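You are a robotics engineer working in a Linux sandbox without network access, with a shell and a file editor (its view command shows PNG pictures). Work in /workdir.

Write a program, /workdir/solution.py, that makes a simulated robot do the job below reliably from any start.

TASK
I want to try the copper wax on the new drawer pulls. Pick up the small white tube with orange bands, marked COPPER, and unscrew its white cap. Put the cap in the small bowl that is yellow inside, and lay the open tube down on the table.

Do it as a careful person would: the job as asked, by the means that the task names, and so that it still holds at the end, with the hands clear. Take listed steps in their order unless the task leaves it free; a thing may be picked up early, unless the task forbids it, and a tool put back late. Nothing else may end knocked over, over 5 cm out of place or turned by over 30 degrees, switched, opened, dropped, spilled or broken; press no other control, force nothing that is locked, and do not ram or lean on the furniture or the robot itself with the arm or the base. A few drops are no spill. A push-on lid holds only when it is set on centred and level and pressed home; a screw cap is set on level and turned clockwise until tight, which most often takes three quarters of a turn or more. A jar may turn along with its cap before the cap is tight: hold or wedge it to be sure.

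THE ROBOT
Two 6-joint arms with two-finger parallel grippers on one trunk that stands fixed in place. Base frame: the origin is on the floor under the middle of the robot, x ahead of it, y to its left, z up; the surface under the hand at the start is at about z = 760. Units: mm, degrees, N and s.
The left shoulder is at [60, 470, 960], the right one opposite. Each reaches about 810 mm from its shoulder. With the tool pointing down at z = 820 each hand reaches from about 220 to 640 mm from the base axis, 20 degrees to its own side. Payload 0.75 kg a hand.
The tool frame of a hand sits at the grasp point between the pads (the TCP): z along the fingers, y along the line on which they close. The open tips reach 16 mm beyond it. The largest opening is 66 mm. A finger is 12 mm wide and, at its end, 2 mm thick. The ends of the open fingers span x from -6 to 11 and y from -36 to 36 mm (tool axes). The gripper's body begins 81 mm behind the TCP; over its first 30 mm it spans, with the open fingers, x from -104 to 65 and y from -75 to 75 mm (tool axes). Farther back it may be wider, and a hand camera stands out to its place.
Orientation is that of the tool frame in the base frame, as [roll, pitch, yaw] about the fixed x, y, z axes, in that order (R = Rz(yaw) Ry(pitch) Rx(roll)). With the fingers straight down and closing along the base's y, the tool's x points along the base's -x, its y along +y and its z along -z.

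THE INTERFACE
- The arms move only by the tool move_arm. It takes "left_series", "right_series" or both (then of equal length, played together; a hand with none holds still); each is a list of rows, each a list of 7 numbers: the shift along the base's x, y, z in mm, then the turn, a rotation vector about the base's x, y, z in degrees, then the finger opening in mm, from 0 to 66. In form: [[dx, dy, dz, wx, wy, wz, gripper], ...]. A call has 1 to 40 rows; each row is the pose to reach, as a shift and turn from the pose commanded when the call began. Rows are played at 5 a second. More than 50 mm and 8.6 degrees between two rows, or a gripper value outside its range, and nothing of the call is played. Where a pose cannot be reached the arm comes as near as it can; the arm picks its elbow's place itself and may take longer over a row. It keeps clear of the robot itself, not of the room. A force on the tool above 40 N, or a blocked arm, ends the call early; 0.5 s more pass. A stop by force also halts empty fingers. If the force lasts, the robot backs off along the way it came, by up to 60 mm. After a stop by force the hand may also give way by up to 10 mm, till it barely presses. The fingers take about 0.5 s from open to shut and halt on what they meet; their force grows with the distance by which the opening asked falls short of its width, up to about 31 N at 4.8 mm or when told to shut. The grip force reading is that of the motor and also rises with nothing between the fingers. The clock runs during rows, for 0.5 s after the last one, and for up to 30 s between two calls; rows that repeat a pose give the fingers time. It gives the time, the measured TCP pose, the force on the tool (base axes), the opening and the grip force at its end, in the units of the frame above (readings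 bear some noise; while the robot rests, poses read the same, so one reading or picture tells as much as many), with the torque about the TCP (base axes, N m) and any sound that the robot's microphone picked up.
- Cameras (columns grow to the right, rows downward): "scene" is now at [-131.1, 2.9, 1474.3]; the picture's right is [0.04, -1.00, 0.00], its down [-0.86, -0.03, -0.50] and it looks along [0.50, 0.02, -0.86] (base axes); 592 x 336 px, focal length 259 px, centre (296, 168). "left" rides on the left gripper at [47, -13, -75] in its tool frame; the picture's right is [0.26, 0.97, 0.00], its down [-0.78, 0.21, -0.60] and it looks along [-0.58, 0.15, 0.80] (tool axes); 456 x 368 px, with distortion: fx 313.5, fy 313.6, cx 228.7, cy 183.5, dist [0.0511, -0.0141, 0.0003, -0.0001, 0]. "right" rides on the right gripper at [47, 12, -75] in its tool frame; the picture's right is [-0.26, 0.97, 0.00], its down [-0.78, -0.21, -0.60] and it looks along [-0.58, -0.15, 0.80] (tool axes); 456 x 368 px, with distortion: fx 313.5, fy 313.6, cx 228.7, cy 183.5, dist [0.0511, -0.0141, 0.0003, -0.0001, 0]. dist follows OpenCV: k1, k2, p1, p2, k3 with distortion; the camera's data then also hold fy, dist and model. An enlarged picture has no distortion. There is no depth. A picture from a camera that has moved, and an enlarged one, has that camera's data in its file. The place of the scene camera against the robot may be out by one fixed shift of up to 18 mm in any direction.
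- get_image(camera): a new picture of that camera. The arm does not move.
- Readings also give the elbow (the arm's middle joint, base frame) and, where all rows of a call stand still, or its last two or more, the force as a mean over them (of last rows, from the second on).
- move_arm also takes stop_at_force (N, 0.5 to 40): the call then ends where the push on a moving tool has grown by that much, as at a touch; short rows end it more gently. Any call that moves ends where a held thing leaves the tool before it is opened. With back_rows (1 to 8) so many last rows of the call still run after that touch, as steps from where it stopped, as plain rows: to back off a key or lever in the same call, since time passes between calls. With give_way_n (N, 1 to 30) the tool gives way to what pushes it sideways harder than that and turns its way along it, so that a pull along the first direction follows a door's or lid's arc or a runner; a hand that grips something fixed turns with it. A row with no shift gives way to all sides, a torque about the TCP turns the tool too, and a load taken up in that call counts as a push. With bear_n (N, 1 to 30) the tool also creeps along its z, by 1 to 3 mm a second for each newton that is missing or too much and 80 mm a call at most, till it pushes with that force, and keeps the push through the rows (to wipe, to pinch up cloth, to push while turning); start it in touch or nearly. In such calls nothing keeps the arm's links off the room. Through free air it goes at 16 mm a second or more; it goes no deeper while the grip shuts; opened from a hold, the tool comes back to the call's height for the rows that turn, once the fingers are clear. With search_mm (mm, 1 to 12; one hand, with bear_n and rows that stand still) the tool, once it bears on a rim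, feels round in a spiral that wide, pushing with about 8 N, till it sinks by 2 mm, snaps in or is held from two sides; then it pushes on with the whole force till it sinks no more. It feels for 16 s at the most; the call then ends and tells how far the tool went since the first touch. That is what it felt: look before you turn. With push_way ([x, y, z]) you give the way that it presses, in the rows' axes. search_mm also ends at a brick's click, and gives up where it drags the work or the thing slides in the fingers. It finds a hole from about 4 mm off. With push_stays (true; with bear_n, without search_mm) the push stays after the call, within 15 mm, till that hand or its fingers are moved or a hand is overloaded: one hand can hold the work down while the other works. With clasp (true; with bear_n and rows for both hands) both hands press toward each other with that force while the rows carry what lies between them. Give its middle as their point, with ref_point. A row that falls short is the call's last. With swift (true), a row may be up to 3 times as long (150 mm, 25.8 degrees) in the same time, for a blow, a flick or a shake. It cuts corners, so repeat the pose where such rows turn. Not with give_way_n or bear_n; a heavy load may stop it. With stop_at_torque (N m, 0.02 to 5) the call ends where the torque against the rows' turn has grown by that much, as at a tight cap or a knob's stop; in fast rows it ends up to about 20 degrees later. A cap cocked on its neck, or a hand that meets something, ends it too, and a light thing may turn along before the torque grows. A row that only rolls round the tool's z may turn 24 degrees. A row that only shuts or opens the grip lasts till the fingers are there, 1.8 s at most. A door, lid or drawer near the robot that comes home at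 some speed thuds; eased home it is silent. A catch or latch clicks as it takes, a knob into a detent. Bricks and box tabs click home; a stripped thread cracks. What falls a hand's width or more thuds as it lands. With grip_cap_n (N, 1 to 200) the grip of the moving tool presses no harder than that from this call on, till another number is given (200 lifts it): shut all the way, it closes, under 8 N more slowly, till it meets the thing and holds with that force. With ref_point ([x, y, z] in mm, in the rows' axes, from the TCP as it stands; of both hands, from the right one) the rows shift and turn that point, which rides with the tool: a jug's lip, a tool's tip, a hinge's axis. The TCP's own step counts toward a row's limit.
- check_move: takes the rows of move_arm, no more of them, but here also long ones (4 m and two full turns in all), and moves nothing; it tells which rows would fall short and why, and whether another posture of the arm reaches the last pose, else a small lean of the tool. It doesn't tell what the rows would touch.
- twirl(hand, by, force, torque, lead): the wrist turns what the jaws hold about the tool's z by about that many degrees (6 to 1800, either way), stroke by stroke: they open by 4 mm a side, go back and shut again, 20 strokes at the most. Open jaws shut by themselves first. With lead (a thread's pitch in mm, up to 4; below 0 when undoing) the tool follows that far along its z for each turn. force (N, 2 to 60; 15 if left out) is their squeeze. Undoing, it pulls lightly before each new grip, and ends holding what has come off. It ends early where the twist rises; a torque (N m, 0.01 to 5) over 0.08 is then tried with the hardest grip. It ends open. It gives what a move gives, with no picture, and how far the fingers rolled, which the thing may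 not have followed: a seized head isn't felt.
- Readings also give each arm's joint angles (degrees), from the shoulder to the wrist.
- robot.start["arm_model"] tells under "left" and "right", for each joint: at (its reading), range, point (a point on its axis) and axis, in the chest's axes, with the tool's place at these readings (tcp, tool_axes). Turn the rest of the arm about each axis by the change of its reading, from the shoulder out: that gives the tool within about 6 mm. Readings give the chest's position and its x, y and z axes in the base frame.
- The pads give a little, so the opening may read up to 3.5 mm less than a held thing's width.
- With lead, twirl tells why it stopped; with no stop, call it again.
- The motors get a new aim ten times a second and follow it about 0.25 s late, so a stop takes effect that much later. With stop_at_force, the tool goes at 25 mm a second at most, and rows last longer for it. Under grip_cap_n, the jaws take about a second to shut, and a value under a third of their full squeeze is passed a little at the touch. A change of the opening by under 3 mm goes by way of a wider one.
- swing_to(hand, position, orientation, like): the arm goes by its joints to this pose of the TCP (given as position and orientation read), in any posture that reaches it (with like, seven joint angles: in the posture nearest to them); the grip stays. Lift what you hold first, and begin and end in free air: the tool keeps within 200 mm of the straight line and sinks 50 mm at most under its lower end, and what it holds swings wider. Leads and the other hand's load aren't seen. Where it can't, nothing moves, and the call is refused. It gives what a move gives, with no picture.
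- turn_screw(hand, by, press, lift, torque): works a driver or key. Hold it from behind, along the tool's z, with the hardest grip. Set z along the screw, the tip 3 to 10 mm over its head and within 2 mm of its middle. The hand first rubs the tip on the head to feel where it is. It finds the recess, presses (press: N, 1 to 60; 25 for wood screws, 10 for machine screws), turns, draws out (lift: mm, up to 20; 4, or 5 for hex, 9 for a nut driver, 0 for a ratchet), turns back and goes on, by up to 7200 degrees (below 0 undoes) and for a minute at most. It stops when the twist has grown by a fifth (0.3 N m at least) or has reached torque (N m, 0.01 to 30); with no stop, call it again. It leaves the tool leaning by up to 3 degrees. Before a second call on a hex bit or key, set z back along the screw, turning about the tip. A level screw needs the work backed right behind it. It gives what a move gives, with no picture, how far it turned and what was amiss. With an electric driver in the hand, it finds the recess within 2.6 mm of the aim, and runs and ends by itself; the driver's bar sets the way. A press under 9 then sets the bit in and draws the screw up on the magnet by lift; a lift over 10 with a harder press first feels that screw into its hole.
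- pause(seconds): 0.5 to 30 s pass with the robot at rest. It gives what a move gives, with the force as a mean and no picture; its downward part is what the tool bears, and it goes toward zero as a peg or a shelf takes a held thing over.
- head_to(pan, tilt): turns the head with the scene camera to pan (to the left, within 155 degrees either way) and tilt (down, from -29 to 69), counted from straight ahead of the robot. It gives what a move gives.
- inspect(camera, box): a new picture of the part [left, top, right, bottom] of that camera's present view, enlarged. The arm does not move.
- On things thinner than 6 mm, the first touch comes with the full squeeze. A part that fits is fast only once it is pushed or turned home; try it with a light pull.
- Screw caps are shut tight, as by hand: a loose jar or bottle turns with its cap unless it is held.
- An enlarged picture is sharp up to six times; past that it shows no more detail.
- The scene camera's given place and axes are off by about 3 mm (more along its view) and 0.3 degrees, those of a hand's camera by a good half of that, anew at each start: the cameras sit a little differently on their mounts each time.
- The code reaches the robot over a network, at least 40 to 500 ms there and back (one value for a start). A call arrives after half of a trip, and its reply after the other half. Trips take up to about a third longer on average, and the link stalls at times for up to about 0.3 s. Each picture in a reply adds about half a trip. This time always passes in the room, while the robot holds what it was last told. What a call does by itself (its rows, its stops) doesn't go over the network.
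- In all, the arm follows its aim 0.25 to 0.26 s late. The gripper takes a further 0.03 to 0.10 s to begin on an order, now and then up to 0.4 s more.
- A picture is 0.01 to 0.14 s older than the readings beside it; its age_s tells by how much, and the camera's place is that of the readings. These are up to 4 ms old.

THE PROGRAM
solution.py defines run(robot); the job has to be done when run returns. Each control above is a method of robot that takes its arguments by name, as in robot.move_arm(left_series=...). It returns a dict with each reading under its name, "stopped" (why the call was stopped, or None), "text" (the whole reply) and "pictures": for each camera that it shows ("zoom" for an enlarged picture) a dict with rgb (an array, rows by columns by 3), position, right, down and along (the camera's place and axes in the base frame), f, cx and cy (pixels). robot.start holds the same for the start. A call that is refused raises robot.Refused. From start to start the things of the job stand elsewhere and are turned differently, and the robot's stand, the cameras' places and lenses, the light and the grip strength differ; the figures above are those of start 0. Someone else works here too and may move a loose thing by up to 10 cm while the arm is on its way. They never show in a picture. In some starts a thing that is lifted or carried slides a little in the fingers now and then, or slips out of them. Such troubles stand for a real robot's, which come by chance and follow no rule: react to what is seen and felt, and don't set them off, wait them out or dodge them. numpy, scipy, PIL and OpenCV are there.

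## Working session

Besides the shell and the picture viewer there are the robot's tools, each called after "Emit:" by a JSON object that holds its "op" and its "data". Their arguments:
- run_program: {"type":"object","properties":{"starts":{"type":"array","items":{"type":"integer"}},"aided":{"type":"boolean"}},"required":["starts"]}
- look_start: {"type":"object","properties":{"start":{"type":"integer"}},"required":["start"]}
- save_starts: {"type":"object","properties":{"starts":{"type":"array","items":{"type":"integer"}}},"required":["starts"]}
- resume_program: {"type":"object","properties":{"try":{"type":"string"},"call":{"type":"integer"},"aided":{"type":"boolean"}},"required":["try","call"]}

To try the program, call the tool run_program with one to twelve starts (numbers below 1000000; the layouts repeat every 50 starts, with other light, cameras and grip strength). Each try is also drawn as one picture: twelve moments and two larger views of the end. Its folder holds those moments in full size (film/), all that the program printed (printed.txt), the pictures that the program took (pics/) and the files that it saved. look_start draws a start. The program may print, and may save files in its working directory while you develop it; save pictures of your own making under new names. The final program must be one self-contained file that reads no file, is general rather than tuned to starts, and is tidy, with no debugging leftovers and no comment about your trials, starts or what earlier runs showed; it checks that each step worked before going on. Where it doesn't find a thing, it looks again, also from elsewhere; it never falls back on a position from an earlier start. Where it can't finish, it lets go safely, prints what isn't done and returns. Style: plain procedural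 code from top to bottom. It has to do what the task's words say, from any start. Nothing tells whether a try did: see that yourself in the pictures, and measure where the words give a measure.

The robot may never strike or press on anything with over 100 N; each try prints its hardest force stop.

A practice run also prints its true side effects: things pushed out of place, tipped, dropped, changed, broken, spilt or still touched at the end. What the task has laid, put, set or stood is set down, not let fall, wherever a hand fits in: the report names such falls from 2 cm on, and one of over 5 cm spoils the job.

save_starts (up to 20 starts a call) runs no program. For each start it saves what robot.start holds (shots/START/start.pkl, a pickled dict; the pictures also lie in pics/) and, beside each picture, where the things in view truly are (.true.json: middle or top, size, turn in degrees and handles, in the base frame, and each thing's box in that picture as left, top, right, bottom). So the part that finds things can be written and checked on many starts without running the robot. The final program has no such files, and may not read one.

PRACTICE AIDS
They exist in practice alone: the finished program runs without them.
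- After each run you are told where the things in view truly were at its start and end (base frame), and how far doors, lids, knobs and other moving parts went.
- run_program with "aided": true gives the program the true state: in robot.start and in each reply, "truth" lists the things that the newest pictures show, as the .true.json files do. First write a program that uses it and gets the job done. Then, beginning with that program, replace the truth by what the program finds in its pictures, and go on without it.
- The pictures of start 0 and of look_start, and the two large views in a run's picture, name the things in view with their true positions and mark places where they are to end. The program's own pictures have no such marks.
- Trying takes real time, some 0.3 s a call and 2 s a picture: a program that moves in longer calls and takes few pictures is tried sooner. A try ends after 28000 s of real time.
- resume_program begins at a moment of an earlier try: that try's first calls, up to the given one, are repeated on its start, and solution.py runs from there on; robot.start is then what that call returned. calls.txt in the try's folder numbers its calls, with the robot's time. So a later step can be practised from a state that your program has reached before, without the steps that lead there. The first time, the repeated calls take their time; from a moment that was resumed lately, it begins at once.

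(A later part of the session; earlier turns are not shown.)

```bash
cd /workdir; cat src/b_see.py src/c_find.py
```

```text
# ---------------------------------------------------------------- shapes

RING = 36


def ring(x, width, height):
    angles = np.linspace(0, 2 * np.pi, RING, endpoint=False)
    return np.column_stack([np.full(RING, x), width * np.cos(angles), height * np.sin(angles)])


# A shape is a list of convex parts, each made of rings round its own x axis.
# The tube's x runs from the flat crimp to the cap; its rings are the edges of the two orange bands.
CAP_BASE, CAP_END = 31.3, 44.5
BODY = np.vstack([ring(-39.0, 14.5, 0.5), ring(-34.0, 14.4, 0.8), ring(20.4, 9.9, 9.3), ring(27.0, 9.2, 9.2)])
CAP = np.vstack([ring(CAP_BASE, 7.55, 7.55), ring(CAP_END, 7.55, 7.55)])
NECK = np.vstack([ring(CAP_BASE, 4.0, 4.0), ring(39.0, 4.0, 4.0)])
BOWL_RADIUS, BOWL_HEIGHT, BOWL_FLOOR = 59.5, 46.0, 7.0
RED, BLUE = 0, 2
OUTLINE, END_PART, BAND, CRIMP = 0, 1, 2, 3
# How far each kind of edge shows in brightness, and how far in orangeness.
CONTRAST = np.array([[1.0, 0.0], [1.0, 0.0], [0.0, 1.0], [0.6, 0.6]])

# "height" is that of the shape's origin over the table, "grip" where along x it is gripped, "width" how wide it is there;
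# "colour" is the channel in which it stands out.
SHUT_TUBE = {"name": "tube", "parts": [BODY, CAP], "banded": True, "colour": RED, "height": 7.0, "grip": 12.0, "width": 20.0}
OPEN_TUBE = dict(SHUT_TUBE, parts=[BODY, NECK])
LOOSE_CAP = {"name": "cap", "parts": [CAP - CAP.mean(0)], "banded": False, "colour": BLUE, "height": 7.0, "grip": 0.0, "width": 14.0}
BOWL = {"name": "bowl", "parts": [np.vstack([ring(0.0, BOWL_RADIUS, BOWL_RADIUS), ring(-34.0, 45.0, 45.0)])],
        "banded": False, "colour": RED, "height": BOWL_HEIGHT}


# ---------------------------------------------------------------- seeing

def project(picture, points):
    offset = np.asarray(points, float) - picture["position"]
    depth = np.maximum(offset @ picture["along"], 1.0)
    return np.stack([picture["cx"] + picture["f"] * (offset @ picture["right"]) / depth,
                     picture["cy"] + picture["f"] * (offset @ picture["down"]) / depth], -1)


def sight_line(picture, pixel):
    return (picture["along"] + picture["right"] * (pixel[0] - picture["cx"]) / picture["f"]
            + picture["down"] * (pixel[1] - picture["cy"]) / picture["f"])


def on_plane(picture, pixel, height):
    way = sight_line(picture, pixel)
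    return picture["position"] + way * (height - picture["position"][2]) / way[2]


def channels(picture, shape, blur):
    """Brightness in the shape's colour, and orangeness."""
    rgb = gaussian_filter(picture["rgb"].astype(np.float32), (blur, blur, 0))
    red, blue = rgb[..., RED], rgb[..., BLUE]
    return rgb[..., shape["colour"]], 300 * (red - blue) / (red + blue + 40)


def visible_edges(picture, shape, place, axes, spacing):
    """Points on the edges that the shape would show: in its own frame, with the way to the dark side and their kind."""
    pixels = [project(picture, part @ axes.T + place) for part in shape["parts"]]
    hulls = [cv2.convexHull(p.astype(np.float32), returnPoints=False)[:, 0] for p in pixels]
    edges = []
    for k, (part, p, hull) in enumerate(zip(shape["parts"], pixels, hulls)):
        for a, b in zip(hull, np.roll(hull, -1)):
            joint_ring = shape["banded"] and a // RING == b // RING == (3, 0)[k]
            crimp = shape["banded"] and k == 0 and max(a, b) < RING
            if not joint_ring:
                edges.append((part[a], part[b], p[a], p[b], p[a] - p.mean(0), CRIMP if crimp else k))
    if shape["banded"]:
        eye = axes.T @ (picture["position"] - place)
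        forwards = project(picture, place + axes[:, 0]) - project(picture, place)
        for index, sign in ((1, 1), (2, -1)):
            for i in range(RING):
                a, b = index * RING + i, index * RING + (i + 1) % RING
                if unit(np.cross(BODY[b] - BODY[a], BODY[2 * RING + i] - BODY[RING + i])) @ unit(eye - BODY[a]) > 0.2:
                    edges.append((BODY[a], BODY[b], pixels[0][a], pixels[0][b], sign * forwards, BAND))
    points, normals, kinds, along = [], [], [], 0.0
    for start, end, u, v, outwards, kind in edges:
        length = np.linalg.norm(v - u) + 1e-9
        normal = np.array([v[1] - u[1], u[0] - v[0]]) / length
        others = [p[hull].astype(np.float32) for k, (p, hull) in enumerate(zip(pixels, hulls)) if k != (kind == END_PART)]
        for share in np.arange(along, length, spacing) / length:
            pixel = tuple(map(float, u + (v - u) * share))
            if all(cv2.pointPolygonTest(other, pixel, True) < -3 for other in others):
                points.append(start + (end - start) * share)
                normals.append(normal * np.sign(normal @ outwards))
                kinds.append(kind)
        along = (along - length) % spacing
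    return np.array(points), np.array(normals), np.array(kinds)


def match_shape(picture, shape, guesses, radius):
    """Slide each guessed pose across the picture, by up to `radius` mm; return the best (score, place, axes) of each."""
    size = np.ptp(project(picture, np.vstack(shape["parts"]) @ guesses[0][1].T + guesses[0][0]), axis=0).max()
    scale = min(1.0, 70.0 / size)
    slopes = []
    for channel in channels(picture, shape, 1.0 / scale):
        small = cv2.resize(channel, None, fx=scale, fy=scale, interpolation=cv2.INTER_AREA)
        down, right = np.gradient(small)
        strength = np.hypot(right, down) + 8.0
        slopes += [-right / strength, -down / strength]
    pad = 60
    slopes = cv2.copyMakeBorder(np.dstack(slopes).astype(np.float32), pad, pad, pad, pad, cv2.BORDER_CONSTANT)
    found = []
    for place, axes in guesses:
        points, normals, kinds = visible_edges(picture, shape, place, axes, 2.0 / scale)
        pixels = np.floor(project(picture, points @ axes.T + place) * scale).astype(int)
        corner = pixels.min(0)
        pixels -= corner
        if pixels.max() > 2 * pad:
            continue
        template = np.zeros((pixels[:, 1].max() + 1, pixels[:, 0].max() + 1, 4), np.float32)
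        for (u, v), normal, kind in zip(pixels, normals, kinds):
            template[v, u] += np.outer(CONTRAST[kind], normal).ravel() / len(kinds)
        scores = cv2.matchTemplate(slopes, template, cv2.TM_CCORR)
        mm = (place - picture["position"]) @ picture["along"] / picture["f"] / scale
        rows, columns = np.indices(scores.shape)
        right, down = (columns - pad - corner[0]) * mm, (rows - pad - corner[1]) * mm
        scores[np.hypot(right, down) > radius] = -1
        best = np.unravel_index(scores.argmax(), scores.shape)
        found.append((float(scores[best]), place + right[best] * picture["right"] + down[best] * picture["down"], axes))
    return sorted(found, key=lambda item: -item[0])


def find_edges(maps, pixels, normals, kinds, span):
    """The strongest bright-to-dark step across each expected edge: how far off it lies, and whether there is one."""
    steps = np.arange(-span - 1, span + 1.01, 0.5)
    probes = pixels[:, None] + normals[:, None] * steps[None, :, None] - 0.5
    bright, orange = (map_coordinates(m, [probes[..., 1], probes[..., 0]], order=1, cval=np.nan) for m in maps)
    profile = CONTRAST[kinds, :1] * bright + CONTRAST[kinds, 1:] * orange
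    fall = np.nan_to_num(profile[:, :-2] - profile[:, 2:])
    peak = np.clip(fall.argmax(1), 1, fall.shape[1] - 2)
    before, at, after = (fall[np.arange(len(peak)), peak + k] for k in (-1, 0, 1))
    between = np.clip((before - after) / (2 * (before - 2 * at + after) - 1e-9), -1, 1)
    return steps[peak + 1] + 0.5 * between, at > 10


def fit_shape(picture, shape, place, axes, give_mm, give_degrees):
    """Refine a pose on the picture's edges. Returns place, axes and, for each kind of edge, the share that was seen."""
    maps = channels(picture, shape, 0.8)
    size = np.ptp(project(picture, np.vstack(shape["parts"]) @ axes.T + place), axis=0).max()
    near = max(1.2, size / 150)
    change = np.zeros(6)

    def changed(x):
        return place + x[:3], Rotation.from_rotvec(x[3:], degrees=True).as_matrix() @ axes

    def pixels_at(x, points):
        return project(picture, points @ changed(x)[1].T + changed(x)[0])

    for span in np.ceil(near * np.array([6, 5, 4, 3, 2, 2])):
        points, normals, kinds = visible_edges(picture, shape, *changed(change), max(2.0, size / 70))
        pixels = pixels_at(change, points)
        off, seen = find_edges(maps, pixels, normals, kinds, span)
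        targets = pixels + normals * off[:, None]

        def misfit(x):
            miss = ((pixels_at(x, points) - targets) * normals).sum(1)[seen] / (span / 4)
            return np.concatenate([np.sign(miss) * np.sqrt(np.log1p(miss ** 2)), x[:3] / give_mm, x[3:] / give_degrees])

        change = least_squares(misfit, change, max_nfev=12).x
    good = seen & (np.abs(((pixels_at(change, points) - targets) * normals).sum(1)) < near)
    kinds = np.minimum(kinds, BAND)
    return (*changed(change), [good[kinds == k].mean() if np.any(kinds == k) else 0.0 for k in range(3)])


def locate(picture, shape, guesses, radius, give_mm=10.0, give_degrees=5.0):
    """The best fit near any of the guesses, as (place, axes, shares of the edges seen)."""
    fits = [fit_shape(picture, shape, place, axes, give_mm, give_degrees)
            for _, place, axes in match_shape(picture, shape, guesses, radius)[:3]]
    return max(fits, key=lambda fit: sum(fit[2]), default=(*guesses[0], [0.0, 0.0, 0.0]))


def note_cameras(start):
    """Keep each camera's lens and, for the hands' cameras, its place and axes in the tool frame."""
    for name, picture in start["pictures"].items():
        cameras[name] = dict(picture)
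        if name in SHOULDER:
            place, axes = pose(name)
            cameras[name].update({key: axes.T @ picture[key] for key in ("right", "down", "along")})
            cameras[name]["position"] = axes.T @ (picture["position"] - place)


def camera_now(name):
    camera = dict(cameras[name])
    if name in SHOULDER:
        place, axes = pose(name)
        camera.update({key: axes @ camera[key] for key in ("right", "down", "along")})
        camera["position"] = place + axes @ camera["position"]
    return camera


def close_up(robot, name, shape, place, axes, margin):
    """An enlarged picture of where the shape is expected, with `margin` mm round it."""
    camera = camera_now(name)
    pixels = project(camera, np.vstack(shape["parts"]) @ axes.T + place)
    size = np.array(camera["rgb"].shape[1::-1])
    room = margin * camera["f"] / np.linalg.norm(place - camera["position"])
    half = size / 2 * np.clip(((np.ptp(pixels, axis=0) + 2 * room) / size).max(), 1 / 6, 1)
    middle = np.clip((pixels.min(0) + pixels.max(0)) / 2, half, size - half)
    box = [int(round(v)) for v in (*(middle - half), *(middle + half))]
    return robot.inspect(camera=name, box=box)["pictures"]["zoom"]



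# ---------------------------------------------------------------- finding things

NEAR, FAR, LEFT, RIGHT = 200.0, 700.0, 460.0, -340.0
MM_A_PIXEL = 1.25
BENCH = np.array([420.0, -60.0, TABLE])
UPRIGHT = np.array([[0.0, 0.0, -1.0], [0.0, 1.0, 0.0], [1.0, 0.0, 0.0]])
HEADINGS = [turn(UP, degrees)[:, 0] for degrees in range(0, 360, 10)]


def lying(heading, tilt=7.0):
    """The axes of a thing that lies on the table; the tube's cap end rests a little higher than its crimp."""
    side = unit(np.cross(UP, heading))
    return turn(side, -tilt) @ np.column_stack([level(heading), side, UP])


def poses_on_table(shape, place, heading):
    """The ways in which a thing may have come to rest: a tube near the given heading, the cap standing or lying any way."""
    if shape["banded"]:
        return [(place, lying(turn(UP, degrees) @ heading)) for degrees in (0, -8, 8, -16, 16)]
    return [(place, UPRIGHT)] + [(place, lying(way, 0)) for way in HEADINGS[:18:2]]


def top_view(picture):
    """The picture redrawn as if its camera looked straight down, so that the table has one scale all over."""
    rows, columns = (np.indices((int((FAR - NEAR) / MM_A_PIXEL), int((LEFT - RIGHT) / MM_A_PIXEL))) + 0.5) * MM_A_PIXEL
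    source = project(picture, np.dstack([FAR - rows, LEFT - columns, np.full_like(rows, TABLE)])) - 0.5
    eye = picture["position"]
    return {"rgb": cv2.remap(picture["rgb"], source.astype(np.float32), None, cv2.INTER_LINEAR),
            "position": eye, "along": -UP, "right": np.array([0.0, -1.0, 0.0]), "down": np.array([-1.0, 0.0, 0.0]),
            "f": (eye[2] - TABLE) / MM_A_PIXEL, "cx": (LEFT - eye[1]) / MM_A_PIXEL, "cy": (FAR - eye[0]) / MM_A_PIXEL}


def table_view(robot, camera):
    corners = np.array([[x, y, TABLE] for x in (NEAR + 60, FAR) for y in (LEFT - 40, RIGHT + 40)])
    return top_view(close_up(robot, camera, {"parts": [corners]}, np.zeros(3), np.eye(3), 0))


def blobs(view, mask, height, smallest, largest):
    """Where the patches of the mask with an area in that range (square mm) lie, the largest first."""
    _, _, stats, middles = cv2.connectedComponentsWithStats(mask.astype(np.uint8))
    areas = stats[:, cv2.CC_STAT_AREA] * MM_A_PIXEL ** 2
    return [on_plane(view, middles[k] + 0.5, TABLE + height) for k in np.argsort(-areas) if k and smallest < areas[k] < largest]


def yellow(picture):
    hue, saturation, value = cv2.split(cv2.cvtColor(cv2.GaussianBlur(picture["rgb"], (3, 3), 0), cv2.COLOR_RGB2HSV))
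    return (hue > 17) & (hue < 38) & (saturation > 130) & (value > 70)


def candidates(view, shape):
    """Likely places of the shape in a top view, each as a list of guessed poses."""
    if shape is BOWL:
        return [[(place + UP * 15, UPRIGHT)] for place in blobs(view, yellow(view), 30.0, 1500, 16000)[:2]]
    if shape is LOOSE_CAP:
        white = view["rgb"][..., BLUE] > 0.5 * np.percentile(view["rgb"][..., BLUE], 99.8)
        return [poses_on_table(shape, place, None) for place in blobs(view, white, shape["height"], 80, 520)[:8]]
    middle = np.array([450.0, 0.0, TABLE + shape["height"]])
    found = []
    for _, place, axes in match_shape(view, shape, [(middle, lying(way)) for way in HEADINGS], 1000):
        near = [guesses for guesses in found if np.linalg.norm(guesses[0][0] - place) < 30]
        if near:
            near[0].append((place, axes))
        else:
            found.append([(place, axes)])
    return [guesses[:4] + [(guesses[0][0], turn(UP, 180) @ guesses[0][1])] for guesses in found[:4]]


def free_spot(view, tube, bowl, wished):
    """A place near the wished one where the table is bare all round. The tube itself does not count as being in the way."""
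    slope = np.hypot(*np.gradient(gaussian_filter(view["rgb"].astype(np.float32).mean(2), 0.8)))
    _, labels, stats, _ = cv2.connectedComponentsWithStats((slope > 5 * np.median(slope)).astype(np.uint8))
    rows, columns = (np.indices(slope.shape) + 0.5) * MM_A_PIXEL

    def away(place):
        return np.hypot(FAR - rows - place[0], LEFT - columns - place[1])

    edges = (labels > 0) & (stats[labels, cv2.CC_STAT_AREA] > 50) & (away(tube) > 55)
    room = np.minimum(distance_transform_edt(~edges) * MM_A_PIXEL, away(bowl) - BOWL_RADIUS)
    score = np.minimum(room, 85) - 0.3 * away(wished) - 2 * np.maximum(away(SHOULDER["right"]) - 560, 0)
    best = np.unravel_index(score.argmax(), score.shape)
    return np.array([FAR - rows[best], LEFT - columns[best], TABLE])


def is_seen(shape, shares, least):
    return np.mean(shares) > least and shares[BAND] > least / 2 if shape["banded"] else shares[OUTLINE] > least


def find(robot, shape):
    """Search the table from the head, then through the cameras of the hands; returns the thing's place and axes."""
    viewpoints = [("scene", 0), ("left", job.get("bowl", BENCH + [0, 300, 0])), ("left", BENCH + [0, 80, 0]),
                  ("right", BENCH - [0, 80, 0]), ("scene", 20), ("scene", -20)]
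    for camera, viewpoint in viewpoints:
        if camera == "scene":
            robot.head_to(pan=viewpoint, tilt=52)
            cameras["scene"] = robot.get_image(camera="scene")["pictures"]["scene"]
        elif camera == "right" and held["right"]:
            continue
        else:
            tool = tilted(SHOULDER[camera] - viewpoint, 0, 0)
            travel(robot, camera, backed_off(np.array([viewpoint[0], viewpoint[1], TABLE]), tool, 200), tool)
        fits = []
        for guesses in candidates(table_view(robot, camera), shape):
            picture = close_up(robot, camera, shape, *guesses[0], 20)
            place, axes, shares = locate(picture, shape, guesses, 20)
            if is_seen(shape, shares, {"bowl": 0.55, "tube": 0.65, "cap": 0.8}[shape["name"]]):
                fits.append((sum(shares), on_plane(picture, project(picture, place), TABLE + shape["height"]), axes))
                if shape is not LOOSE_CAP:
                    break
        if camera in SHOULDER:
            park(robot, camera)
        if fits:
            return max(fits, key=lambda fit: fit[0])[1:]
    raise Trouble("the %s was not found" % shape["name"])
```

```bash
cd /workdir; cat src/d_pick.py
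```

```text
def look(robot, hand, shape, guesses, radius, least=0.55, give_degrees=5.0):
    """Measure the pose of a thing with a hand's camera."""
    picture = close_up(robot, hand, shape, *guesses[0], 0.7 * radius)
    place, axes, shares = locate(picture, shape, guesses, radius, give_degrees=give_degrees)
    if not is_seen(shape, shares, least):
        raise Trouble("the %s hand does not see the %s where it should be" % (hand, shape["name"]))
    return place, axes


# ---------------------------------------------------------------- picking up and setting down

CARRY = 850.0
OTHER = {"left": "right", "right": "left"}
# Points in the tool frame: the front of the gripper's body, its camera, and the backs of its fingers.
GRIPPER = np.array([[x, y, -81.0] for x in (-104, -60, -20, 20, 65) for y in (-75, -25, 25, 75)] + [[65.0, 0.0, -60.0]]
                   + [[0.0, side * y, z] for y, z in ((28, -10), (36, -35), (48, -60)) for side in (1, -1)])

held = {"left": None, "right": None}
job = {"cap": "on the tube", "strokes": 0, "tube laid": False}


def tilted(heading, lean, roll):
    """A tool that points down with its camera towards the heading, its fingers leant that way and rolled about it."""
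    return turn(level(heading), roll) @ frame(-UP + level(heading) * np.tan(np.radians(lean)), level(heading))


def fingertips(width):
    return np.array([[x, side * (width / 2 + 2), TIP] for x in (-6.0, 10.0) for side in (1, -1)])


def too_low(tcp, tool):
    """By how many mm the gripper comes too near to the table or to the bowl."""
    points = tcp + GRIPPER @ tool.T
    over_bowl = np.linalg.norm((points - job["bowl"])[:, :2], axis=1) < BOWL_RADIUS + 15
    return max(0.0, np.max(TABLE + np.where(over_bowl, BOWL_HEIGHT + 8, 15) - points[:, 2]))


def rise(robot, hand):
    place, axes = pose(hand)
    if place[2] < CARRY - 15:
        move(robot, hand, within_reach(hand, np.array([place[0], place[1], CARRY]), axes, EASY_STRETCH), axes, step=12)


def travel(robot, hand, place, axes):
    rise(robot, hand)
    move(robot, hand, within_reach(hand, place, axes, EASY_STRETCH), axes)


def parked(hand):
    return np.array([300.0, -400 * MIRROR[hand], 1000.0]), tilted([-1, 0, 0], 0, 0)


def park(robot, hand):
    """Take an empty hand out of the way and out of the head's view; a hand that holds something waits over the table."""
    place, axes = parked(hand)
    if held[hand]:
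        place, axes = np.array([job["spot"][0], -190 * MIRROR[hand], CARRY + 20]), pose(hand)[1]
    if np.linalg.norm(pose(hand)[0] - place) > 25:
        travel(robot, hand, place, axes)


def backed_off(tcp, tool, back):
    """A place behind the given one from which the hand's camera has it well in view."""
    return tcp + back * (0.4 * tool[:, 0] - tool[:, 2])


def grip_pose(hand, shape, place, axes, style):
    yaw, lean, roll = style
    standing = abs(axes[2, 0]) > 0.7
    tool = tilted(turn(UP, yaw) @ (SHOULDER[hand] - place if standing else axes[:, 0]), lean, roll)
    tcp = place + axes[:, 0] * shape["grip"] - tool[:, 2] * 9.5
    under = place[2] - shape["height"] + 0.5 - (tcp + fingertips(shape["width"] + 16) @ tool.T)[:, 2].min()
    return tcp + tool[:, 2] / tool[2, 2] * max(under, 0.0), tool


def plan_grip(hand, shape, place, axes, bound_for):
    """The best (cost, style) of grip: one that can be carried to `bound_for`, or with None one that leaves the cap free."""
    if bound_for is None:
        yaws, leans = [0], range(0, 21, 4)
    else:
        yaws, leans = range(0, 360, 180 if shape["banded"] else 90), range(-36, 37, 4)
    plans = [(np.inf, None)]
    for style in [(yaw, lean, roll) for yaw in yaws for lean in leans for roll in range(-10, 11, 2)]:
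        tcp, tool = grip_pose(hand, shape, place, axes, style)
        if reachable(hand, tcp, tool, FULL_STRETCH - 4):
            cost = 2 * abs(style[2]) + 2 * too_low(tcp, tool) + strain(hand, tcp, tool)
            if bound_for is None:
                cost += abs(style[1] - 12) / 2
            else:
                cost += abs(style[1]) / 4 + style[0] / 60 + strain(hand, tcp + (bound_for - place) * [1, 1, 0], tool) / 2
            plans.append((cost, style))
    return min(plans, key=lambda plan: plan[0])


def note_held(hand, shape, place, axes):
    tcp, tool = pose(hand)
    held[hand] = {**(held[hand] or {"table": TABLE}), "shape": shape, "place": tool.T @ (place - tcp), "axes": tool.T @ axes}


def carried(hand):
    tcp, tool = pose(hand)
    return tcp + tool @ held[hand]["place"], tool @ held[hand]["axes"]


def grips_something(hand):
    return opening[hand] == 0 and readings[hand + "_opening"] > 4


def check_held(robot, hand):
    """Make sure that the thing is still between the fingers. For a tube, tell whether its seat there could be measured."""
    shape = held[hand]["shape"]
    if not grips_something(hand):
        raise Trouble("the %s is not in the %s hand" % (shape["name"], hand))
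    if shape is LOOSE_CAP:
        return True
    (place, axes), (tcp, tool) = carried(hand), pose(hand)
    picture = close_up(robot, hand, SHUT_TUBE, place, axes, 18)
    for radius, pitches, rolls in ((5, (0, -8, 8), (0, -20, 20)), (20, range(-30, 31, 10), range(0, 180, 30))):
        guesses = [(place, turn(tool[:, 1], pitch) @ turn(axes[:, 0], roll) @ axes) for pitch in pitches for roll in rolls]
        seen_place, seen_axes, shares = locate(picture, shape, guesses, radius, give_mm=radius / 2)
        off_the_pads = np.linalg.norm(np.cross(seen_place - tcp - tool[:, 2] * TIP / 2, seen_axes[:, 0]))
        if shares[OUTLINE] > 0.3 and shares[BAND] > 0.65 and off_the_pads < 10:
            note_held(hand, shape, seen_place, seen_axes)
            return True
    return False


def let_go(robot, hand, width):
    """Open the fingers and draw them back along their own length."""
    set_fingers(robot, hand, width)
    held[hand] = None
    tcp, tool = pose(hand)
    move(robot, hand, tcp - tool[:, 2] * 35, tool, step=10)


def planned_style(hand, shape, place, axes, bound_for):
    style = plan_grip(hand, shape, place, axes, bound_for)[1]
    if style is None:
        raise Trouble("the %s hand cannot reach the %s" % (hand, shape["name"]))
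    return style


def look_again(robot, hand, shape, place, axes, radius):
    return look(robot, hand, shape, [(place, turn(UP, degrees) @ axes) for degrees in (0, -7, 7)], radius)


def look_from_above(robot, hand, shape, place, axes, bound_for):
    """Bring a hand over the thing, its fingers wide apart so as not to hide it, and measure the thing's pose."""
    park(robot, OTHER[hand])
    opening[hand] = 66
    tcp, tool = grip_pose(hand, shape, place, axes, planned_style(hand, shape, place, axes, bound_for))
    travel(robot, hand, backed_off(tcp, tool, 85), tool)
    try:
        return look_again(robot, hand, shape, place, axes, 45)
    except Trouble:
        travel(robot, hand, backed_off(tcp, tool, 130) + tool[:, 0] * 30, tool)
        return look_again(robot, hand, shape, place, axes, 60)


def take(robot, hand, shape, place, axes, force, bound_for=None):
    """Pick a thing off the table from above, measuring its place again at every step down."""
    style = planned_style(hand, shape, place, axes, bound_for)
    opening[hand] = shape["width"] + 16
    back = 40
    for step in range(9):
        tcp, tool = grip_pose(hand, shape, place, axes, style)
        move(robot, hand, backed_off(tcp, tool, back), tool, within=4 if back > 20 else 2, step=15)
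        place, axes = look_again(robot, hand, shape, place, axes, 45 if back > 20 else 20)
        tcp, tool = grip_pose(hand, shape, place, axes, style)
        off = backed_off(tcp, tool, back) - pose(hand)[0]
        if back == 0 and np.linalg.norm(off * [1, 1, 0.5]) < 2 + step / 3:
            break
        if back < 20 and np.linalg.norm(off) > 8:
            shift(robot, hand, UP * 30)
            back = 40
        else:
            back = 15 if back > 20 else 0
    else:
        raise Trouble("the %s hand does not settle on the %s" % (hand, shape["name"]))
    move(robot, hand, tcp - UP * 2, tool, step=5)
    set_fingers(robot, hand, 0, force)
    note_held(hand, shape, place, axes)
    held[hand]["table"] = place[2] - shape["height"]
    check_held(robot, hand)
    rise(robot, hand)
    check_held(robot, hand)


def plan_setting_down(hand, spot):
    """The tool's pose in which the held thing lies as flat as it can, just over the table at the spot."""
    thing = held[hand]
    points = np.vstack([np.vstack(thing["shape"]["parts"]) @ thing["axes"].T + thing["place"], fingertips(36)])
    heading = np.cross(pose(hand)[1][:, 1], -UP)
    plans = []
    for yaw in range(-60, 61, 20):
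        for lean, roll in [(lean, roll) for lean in range(-36, 37, 4) for roll in range(-8, 9, 4)]:
            tool = tilted(turn(UP, yaw) @ heading, lean, roll)
            tcp = spot - tool @ thing["place"]
            tcp[2] = thing["table"] + 1.5 - (points @ tool[2]).min()
            if reachable(hand, tcp, tool, FULL_STRETCH - 8):
                awkward = not reachable("right", spot + UP * 20, tilted(tool @ thing["axes"][:, 0], 8, 0), EASY_STRETCH)
                cost = tcp[2] + tool[2] @ thing["place"] + 0.2 * abs(roll) + 0.03 * abs(yaw) + 2 * too_low(tcp, tool)
                plans.append((cost + strain(hand, tcp, tool) / 2 + 20 * awkward, tcp, tool))
    if not plans:
        raise Trouble("the %s hand cannot reach the free place on the table" % hand)
    return min(plans, key=lambda plan: plan[0])[1:]


def set_down(robot, hand, spot):
    """Lay the held thing on the table, let go, and see that it lies there; returns its pose."""
    tcp, tool = plan_setting_down(hand, spot)
    travel(robot, hand, np.array([tcp[0], tcp[1], max(CARRY, tcp[2] + 30)]), tool)
    move(robot, hand, tcp + UP * 30, tool, step=12)
    check_held(robot, hand)
    tcp, tool = plan_setting_down(hand, spot)
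    move(robot, hand, tcp + UP * 8, tool, step=8)
    move(robot, hand, tcp, tool, within=1.5, step=8)
    shape, (place, axes) = held[hand]["shape"], carried(hand)
    place[2] = held[hand]["table"] + shape["height"]
    let_go(robot, hand, shape["width"] + 16)
    move(robot, hand, within_reach(hand, backed_off(tcp, tool, 75), tool, EASY_STRETCH), tool)
    return look(robot, hand, shape, poses_on_table(shape, place, axes[:, 0]), 40)
```

```bash
cd /workdir; cat src/e_job.py; cat src/dev.py; cat ed.py v2.py out.sh
```

```text
# ---------------------------------------------------------------- the job

# Squeeze in N: more than about 8 N presses wax out of the tube once its cap is loose.
FIRM, GENTLE = 200.0, 6.0
STROKE_FROM, STROKE_TO = -150.0, 160.0
CAP_IN_FINGERS = 11.0
EASY_GRIP = 8.0
ATTEMPTS = 25


def tube_force():
    return FIRM if job["cap"] == "on the tube" and job["strokes"] == 0 else GENTLE


def check_cap(robot):
    """See whether the tube in the right hand has its cap on."""
    place, axes = carried("right")
    picture = close_up(robot, "right", SHUT_TUBE, place, axes, 12)
    shut, opened = (fit_shape(picture, shape, place, axes, 1.0, 1.0)[2][END_PART] for shape in (SHUT_TUBE, OPEN_TUBE))
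    held["right"]["shape"] = SHUT_TUBE if shut > opened else OPEN_TUBE
    if job["cap"] != "in the bowl":
        job["cap"] = "on the tube" if shut > opened else "off"


def fetch_tube(robot):
    """Get the tube into the right hand, moving it nearer first if that hand cannot grip it well where it lies."""
    shape = SHUT_TUBE if job["cap"] == "on the tube" else OPEN_TUBE
    place, axes = find(robot, shape)
    job["view"], job["tube"] = table_view(robot, "scene"), place
    job["spot"] = free_spot(job["view"], place, job["bowl"], BENCH)
    if plan_grip("right", shape, place, axes, None)[0] <= EASY_GRIP:
        place, axes = look_from_above(robot, "right", shape, place, axes, None)
    if plan_grip("right", shape, place, axes, None)[0] > EASY_GRIP:
        hand = min(SHOULDER, key=lambda side: plan_grip(side, shape, place, axes, job["spot"])[0])
        place, axes = look_from_above(robot, hand, shape, place, axes, job["spot"])
        take(robot, hand, shape, place, axes, tube_force(), job["spot"])
        heading = set_down(robot, hand, job["spot"])[1][:, 0]
        place, axes = look_from_above(robot, "right", shape, job["spot"] + UP * shape["height"], lying(heading), None)
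    take(robot, "right", shape, place, axes, tube_force())
    if job["strokes"]:
        check_cap(robot)


def hold_out_tube(robot):
    """Hold the tube over the free spot with its cap pointing up towards the left shoulder."""
    seen = check_held(robot, "right")
    along = held["right"]["axes"][:, 0]
    if not seen or angle_between(along, [1, 0, 0]) > 25 or np.linalg.norm(held["right"]["place"] - [-12, 0, 8]) > 12:
        set_down(robot, "right", job["spot"])
        raise Trouble("the tube sat badly in the hand")
    place = job["spot"] + UP * 110
    side = unit(np.cross(UP, SHOULDER["left"] - place))
    way = turn(side, -55) @ level(SHOULDER["left"] - place)
    move(robot, "right", place, frame(way, side) @ frame(along, np.array([0.0, -1.0, 0.0])).T, within=20)
    check_held(robot, "right")


def cap_grip_pose(place, axes, back):
    tool = frame(-axes[:, 0], -UP)
    return place + axes[:, 0] * (CAP_END - CAP_IN_FINGERS + TIP + back) + tool[:, 0] * 25 * (back > 20), tool


def close_in_on_cap(robot, place, axes, steps):
    """Bring the open left fingers round the cap, in line with the tube; returns the tube's pose as that hand sees it."""
    for step, back in enumerate(steps + [0, 0, 0, 0]):
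        move(robot, "left", *cap_grip_pose(place, axes, back), within=4 if back > 20 else 1.5)
        angles = (0, -5, 5, -10, 10) if back > 20 else (0,)
        cap = place + axes[:, 0] * 35
        turns = [turn(axes[:, 1], a) @ turn(axes[:, 2], b) for a in angles for b in angles]
        place, axes = look(robot, "left", SHUT_TUBE, [(cap + t @ (place - cap), t @ axes) for t in turns],
                           30 if back > 20 else 15, least=0.5, give_degrees=5 if back > 20 else 0.5)
        if step >= len(steps) and np.linalg.norm(cap_grip_pose(place, axes, 0)[0] - pose("left")[0]) < 2:
            return place, axes
    raise Trouble("the left hand does not settle on the cap")


def roll_left_wrist(robot, to):
    command(robot, "left", np.append(commanded["left"][:5], to), swing=12)


def deepen_grip(robot):
    """While the left hand holds the tube by its cap, shift the right fingers if it has crept towards their tips."""
    depth = held["right"]["place"][2] + held["right"]["axes"][2, 0] * SHUT_TUBE["grip"]
    if depth > TIP - 3.5:
        place, axes = carried("right")
        set_fingers(robot, "right", 32)
        shift(robot, "right", pose("right")[1][:, 2] * (depth - 7), within=1.5, step=5)
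        set_fingers(robot, "right", 0, tube_force())
        note_held("right", SHUT_TUBE, place, axes)
        check_held(robot, "right")


def cap_comes_away(robot):
    """Pull lightly on the cap and tell whether it leaves the tube; if not, take the pull off again."""
    before = commanded["left"]
    out = -pose("left")[1][:, 2]
    check_held(robot, "right")
    apart = pose("left")[0] - carried("right")[0]
    shift(robot, "left", out * 10, step=3)
    check_held(robot, "right")
    print("    pulled", (pose("left")[0] - carried("right")[0] - apart) @ out)  # DEV
    if (pose("left")[0] - carried("right")[0] - apart) @ out > 5.5:
        return True
    command(robot, "left", before)
    return False


def left_has_tube():
    return held["left"] and held["left"]["shape"] is not LOOSE_CAP


def note_cap_in_left_hand():
    tcp, tool = pose("left")
    note_held("left", LOOSE_CAP, tcp + tool[:, 2] * (TIP - CAP_IN_FINGERS + (CAP_END - CAP_BASE) / 2), tool @ UPRIGHT)
    job["cap"] = "off"


def unscrew(robot):
    """Turn the cap anticlockwise with the left wrist, stroke by stroke, until it comes away."""
    hold_out_tube(robot)
    opening["left"] = 36
    place, axes = close_in_on_cap(robot, *carried("right"), [35, 16])
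    for stroke in range(5):
        straight = commanded["left"][5]
        was_place, was_axes = carried("right")
        note_held("left", SHUT_TUBE, place, axes)
        roll_left_wrist(robot, STROKE_FROM)
        if not 11 < set_fingers(robot, "left", 0, FIRM) < 17:
            raise Trouble("the left hand has missed the cap")
        deepen_grip(robot)
        job["strokes"] += 1
        roll_left_wrist(robot, STROKE_TO)
        set_fingers(robot, "right", 0, GENTLE)
        if cap_comes_away(robot):
            break
        set_fingers(robot, "left", 30)
        roll_left_wrist(robot, straight)
        check_held(robot, "right")
        now_place, now_axes = carried("right")
        place, axes = close_in_on_cap(robot, place + now_place - was_place, now_axes @ was_axes.T @ axes, [])
    else:
        job["strokes"] = 0
        set_fingers(robot, "right", 0, FIRM)
        raise Trouble("the cap does not come off")
    shift(robot, "left", -pose("left")[1][:, 2] * 35, step=6)
    check_held(robot, "right")
    check_cap(robot)
    if job["cap"] != "off":
        raise Trouble("the cap is still on the tube")
    note_cap_in_left_hand()
    check_held(robot, "left")


def fetch_cap(robot):
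    """Pick up the cap from where it has fallen."""
    place, axes = look_from_above(robot, "left", LOOSE_CAP, *find(robot, LOOSE_CAP), job["bowl"])
    take(robot, "left", LOOSE_CAP, place, axes, FIRM, job["bowl"])


def release_pose(bowl):
    """The pose in which the left hand holds the cap just over the bottom of the bowl."""
    for lean in range(0, -37, -4):
        tool = tilted(SHOULDER["left"] - bowl, lean, 0)
        tcp = bowl + UP * (BOWL_FLOOR - BOWL_HEIGHT + LOOSE_CAP["height"] + 3) - tool @ held["left"]["place"]
        if reachable("left", tcp, tool, EASY_STRETCH if lean > -24 else FULL_STRETCH - 4):
            return tcp, tool
    raise Trouble("the left hand cannot reach the bowl")


def put_cap_in_bowl(robot):
    park(robot, "right")
    bowl, axes = job["bowl"], UPRIGHT
    tcp, tool = release_pose(bowl)
    travel(robot, "left", backed_off(tcp, tool, 120), tool)
    for back in (65, 0):
        bowl, axes = look(robot, "left", BOWL, [(bowl, axes)], 40, least=0.4, give_degrees=3)
        tcp, tool = release_pose(bowl)
        move(robot, "left", backed_off(tcp, tool, back), tool, within=3, step=12)
    ahead = yellow(robot.get_image(camera="left")["pictures"]["left"])
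    if ahead[:len(ahead) // 4].mean() < 0.3:
        raise Trouble("the bowl is not under the cap")
    check_held(robot, "left")
    place = carried("left")[0]
    let_go(robot, "left", 26)
    move(robot, "left", within_reach("left", backed_off(tcp, tool, 70), tool, EASY_STRETCH), tool)
    job["bowl"] = look(robot, "left", BOWL, [(bowl, axes)], 40, least=0.4, give_degrees=3)[0]
    cap = look(robot, "left", LOOSE_CAP, poses_on_table(LOOSE_CAP, place, None), 35)[0]
    if np.linalg.norm((cap - job["bowl"])[:2]) > 45:
        raise Trouble("the cap is not in the bowl")
    job["cap"] = "in the bowl"
    park(robot, "left")


def lay_tube_down(robot):
    job["spot"] = free_spot(job["view"], job["tube"], job["bowl"], job["spot"])
    axes = set_down(robot, "right", job["spot"])[1]
    if abs(axes[2, 0]) > 0.4:
        raise Trouble("the tube does not lie flat")
    job["tube laid"] = True
    park(robot, "right")


def take_stock(robot):
    """After a trouble: find out what each hand still holds, and get both hands clear."""
    readings.update(robot.pause(seconds=1))
    for hand in SHOULDER:
        if not grips_something(hand):
            held[hand] = None
    if held["right"] and left_has_tube():
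        check_held(robot, "right")
        if np.linalg.norm(carried("left")[0] - carried("right")[0]) < 22:
            held["left"] = None
        else:
            note_cap_in_left_hand()
    for hand in SHOULDER:
        if not held[hand]:
            if pose(hand)[0][2] < 960:
                let_go(robot, hand, 36)
            park(robot, hand)
            swing(robot, hand, *parked(hand))
    if left_has_tube():
        roll_left_wrist(robot, 0)
        if check_held(robot, "left") or not job["strokes"]:
            set_down(robot, "left", job["spot"])
        else:
            note_cap_in_left_hand()
    for hand in ("right", "left"):
        park(robot, hand)
    if held["right"] and check_held(robot, "right") and job["strokes"]:
        check_cap(robot)


def work(robot):
    """Do whatever is still to be done."""
    job["bowl"] = find(robot, BOWL)[0]
    while not job["tube laid"]:
        if held["left"]:
            put_cap_in_bowl(robot)
        elif not held["right"]:
            fetch_tube(robot)
        elif job["cap"] == "on the tube":
            unscrew(robot)
        elif job["cap"] == "off":
            fetch_cap(robot)
        else:
            lay_tube_down(robot)


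def give_up(robot):
    """Set down whatever is in the hands and say what is left undone."""
    for hand, aside in (("right", 0), ("left", 70)):
        try:
            if held[hand] and grips_something(hand):
                set_down(robot, hand, job["spot"] + [0, aside, 0])
            held[hand] = None
            park(robot, hand)
        except (Trouble, robot.Refused) as trouble:
            print("While letting go:", trouble)
    if job["cap"] == "on the tube":
        print("Not done: the cap is not unscrewed.")
    if job["cap"] != "in the bowl":
        print("Not done: the cap is not in the bowl.")
    if not job["tube laid"]:
        print("Not done: the open tube is not known to be laid down.")


def run(robot):
    readings.update(robot.start)
    note_cameras(robot.start)
    for attempt in range(ATTEMPTS):
        try:
            if len(commanded) < len(SHOULDER):
                for hand in SHOULDER:
                    swing(robot, hand, *parked(hand))
            else:
                take_stock(robot)
            work(robot)
            print("Done: the cap is in the bowl and the open tube lies on the table.")
            return
        except (Trouble, robot.Refused) as trouble:
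            print("Trouble:", trouble)
    give_up(robot)

# ================= development hooks
import pickle, time
np.set_printoptions(precision=1, suppress=True, linewidth=170)
LOG=[]
def truth(r,name):
    for x in r.get('truth') or []:
        if x['name']==name: return x
_locate=locate
def locate(picture,shape,guesses,radius,*a,**k):
    t=time.time(); out=_locate(picture,shape,guesses,radius,*a,**k)
    name=[n for n,v in globals().items() if v is shape][0]
    LOG.append(dict(pic=picture,shape=name,guesses=guesses,radius=radius,a=a,k=k,out=out,t=readings.get('t'),read={k:v for k,v in readings.items() if k not in('pictures','text')}))
    print('  see',len(LOG)-1,name,out[0],'ax',np.round(out[1][:,0]*100),'d',out[0]-guesses[0][0],'q',np.round(np.array(out[2])*100),'%.1fs'%(time.time()-t))
    return out
def snap(robot,cam,box=None):
    p=robot.inspect(camera=cam,box=box)['pictures']['zoom'] if box else robot.get_image(camera=cam)['pictures'][cam]
    LOG.append(dict(pic=p,shape=None,t=readings.get('t'))); return p
_move=move
def move(robot,hand,place,axes,*a,**k):
    n=CALLS[0]
    try: _move(robot,hand,place,axes,*a,**k)
    finally:
        p,R=pose(hand); print('t=%.0f'%readings['t'],hand,np.round(place),'err',p-place,turn_between(axes,R),'F',readings[hand+'_wrist_force'],'open',readings[hand+'_opening'],readings[hand+'_grip_force'],'calls',CALLS[0]-n)
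CALLS=[0]
_play=play
def play(robot,hand,path,**k):
    CALLS[0]+=1; s=_play(robot,hand,path,**k)
    ex=[l for l in readings['text'].split('\n') if not l.startswith(('t:','left_','right_','chest','head')) and 'joints allow' not in l]
    if ex or s: print('   !!',s,ex)
    return s
_run=run
def run(robot):
    import sys,io
    so=sys.stdout; sys.stdout=buf=io.StringIO()
    try: _run(robot)
    finally:
        sys.stdout=so; pickle.dump(LOG,open('log.pkl','wb')); open('trace.txt','w').write(buf.getvalue())
        import itertools; print('\n'.join('%s x%d'%(k,len(list(g))) for k,g in itertools.groupby(l.replace('; the commanded pose is now the measured one','')[:120] for l in buf.getvalue().split('\n') if l and not l.startswith(('  ','t'+'=')))))
def _wrap(name,show):
    f=globals()[name]
    def g(*a,**k):
        out=f(*a,**k); print('   ',name,show(out,*a,**k)); return out
    globals()[name]=g
_wrap('plan_grip',lambda o,h,*a:(h,round(float(o[0]),1),o[1]))
_wrap('free_spot',lambda o,*a:o)
_wrap('set_fingers',lambda o,r,h,w,force=None:(h,w,force,o,readings[h+'_grip_force']))
_wrap('check_held',lambda o,r,h:'%s %s %s %s %s'%(o,h,held[h]['place'],held[h]['axes'][:,0]*100,held[h]['axes'][:,1]*100))
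_wrap('cap_comes_away',lambda o,r:o)
_wrap('check_cap',lambda o,*a:job['cap'])
_fit=fit_shape
def fit_shape(picture,shape,place,axes,a,b):
    out=_fit(picture,shape,place,axes,a,b)
    if a==1.0:
        LOG.append(dict(pic=picture,shape=[n for n,v in globals().items() if v is shape][0],out=out,t=readings.get('t'))); print('  capfit',len(LOG)-1,np.round(np.array(out[2])*100))
    return out
_ts=take_stock
def take_stock(robot):
    print('   STOCK t',readings['t'],job['cap'],{h:held[h] and held[h]['shape']['name'] for h in held}); snap(robot,'left'); snap(robot,'right'); _ts(robot)
ATTEMPTS=8
def sub(path, old, new):
    s=open(path).read(); assert s.count(old)==1, (path, old, s.count(old))
    open(path,'w').write(s.replace(old,new))
A,B,C,D,E=['/workdir/src/'+f for f in ('a_arm.py','b_see.py','c_find.py','d_pick.py','e_job.py')]
import sys,glob
exec(open('view.py').read().split("if __name__")[0])
items=[]
for spec in sys.argv[1:]:
    run,idx=spec.split(':')
    L=pickle.load(open(glob.glob(f'runs/{run}')[0]+'/log.pkl','rb'))
    for i in eval('['+idx+']'):
        if L[i]['shape']=='TUBE_BODY': L[i]['shape']='SHUT_TUBE'
        a,b=draw(L[i]); items.append((a,f'{run[-7:]} {i} '+b))
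mont(items,4 if len(items)>6 else 3,'pics/m.png')
#!/bin/bash
# out.sh RUN PATTERN
for d in runs/$1*; do echo "== $d"; grep -E "$2" $d/trace.txt | cut -c1-${3:-170}; done
```

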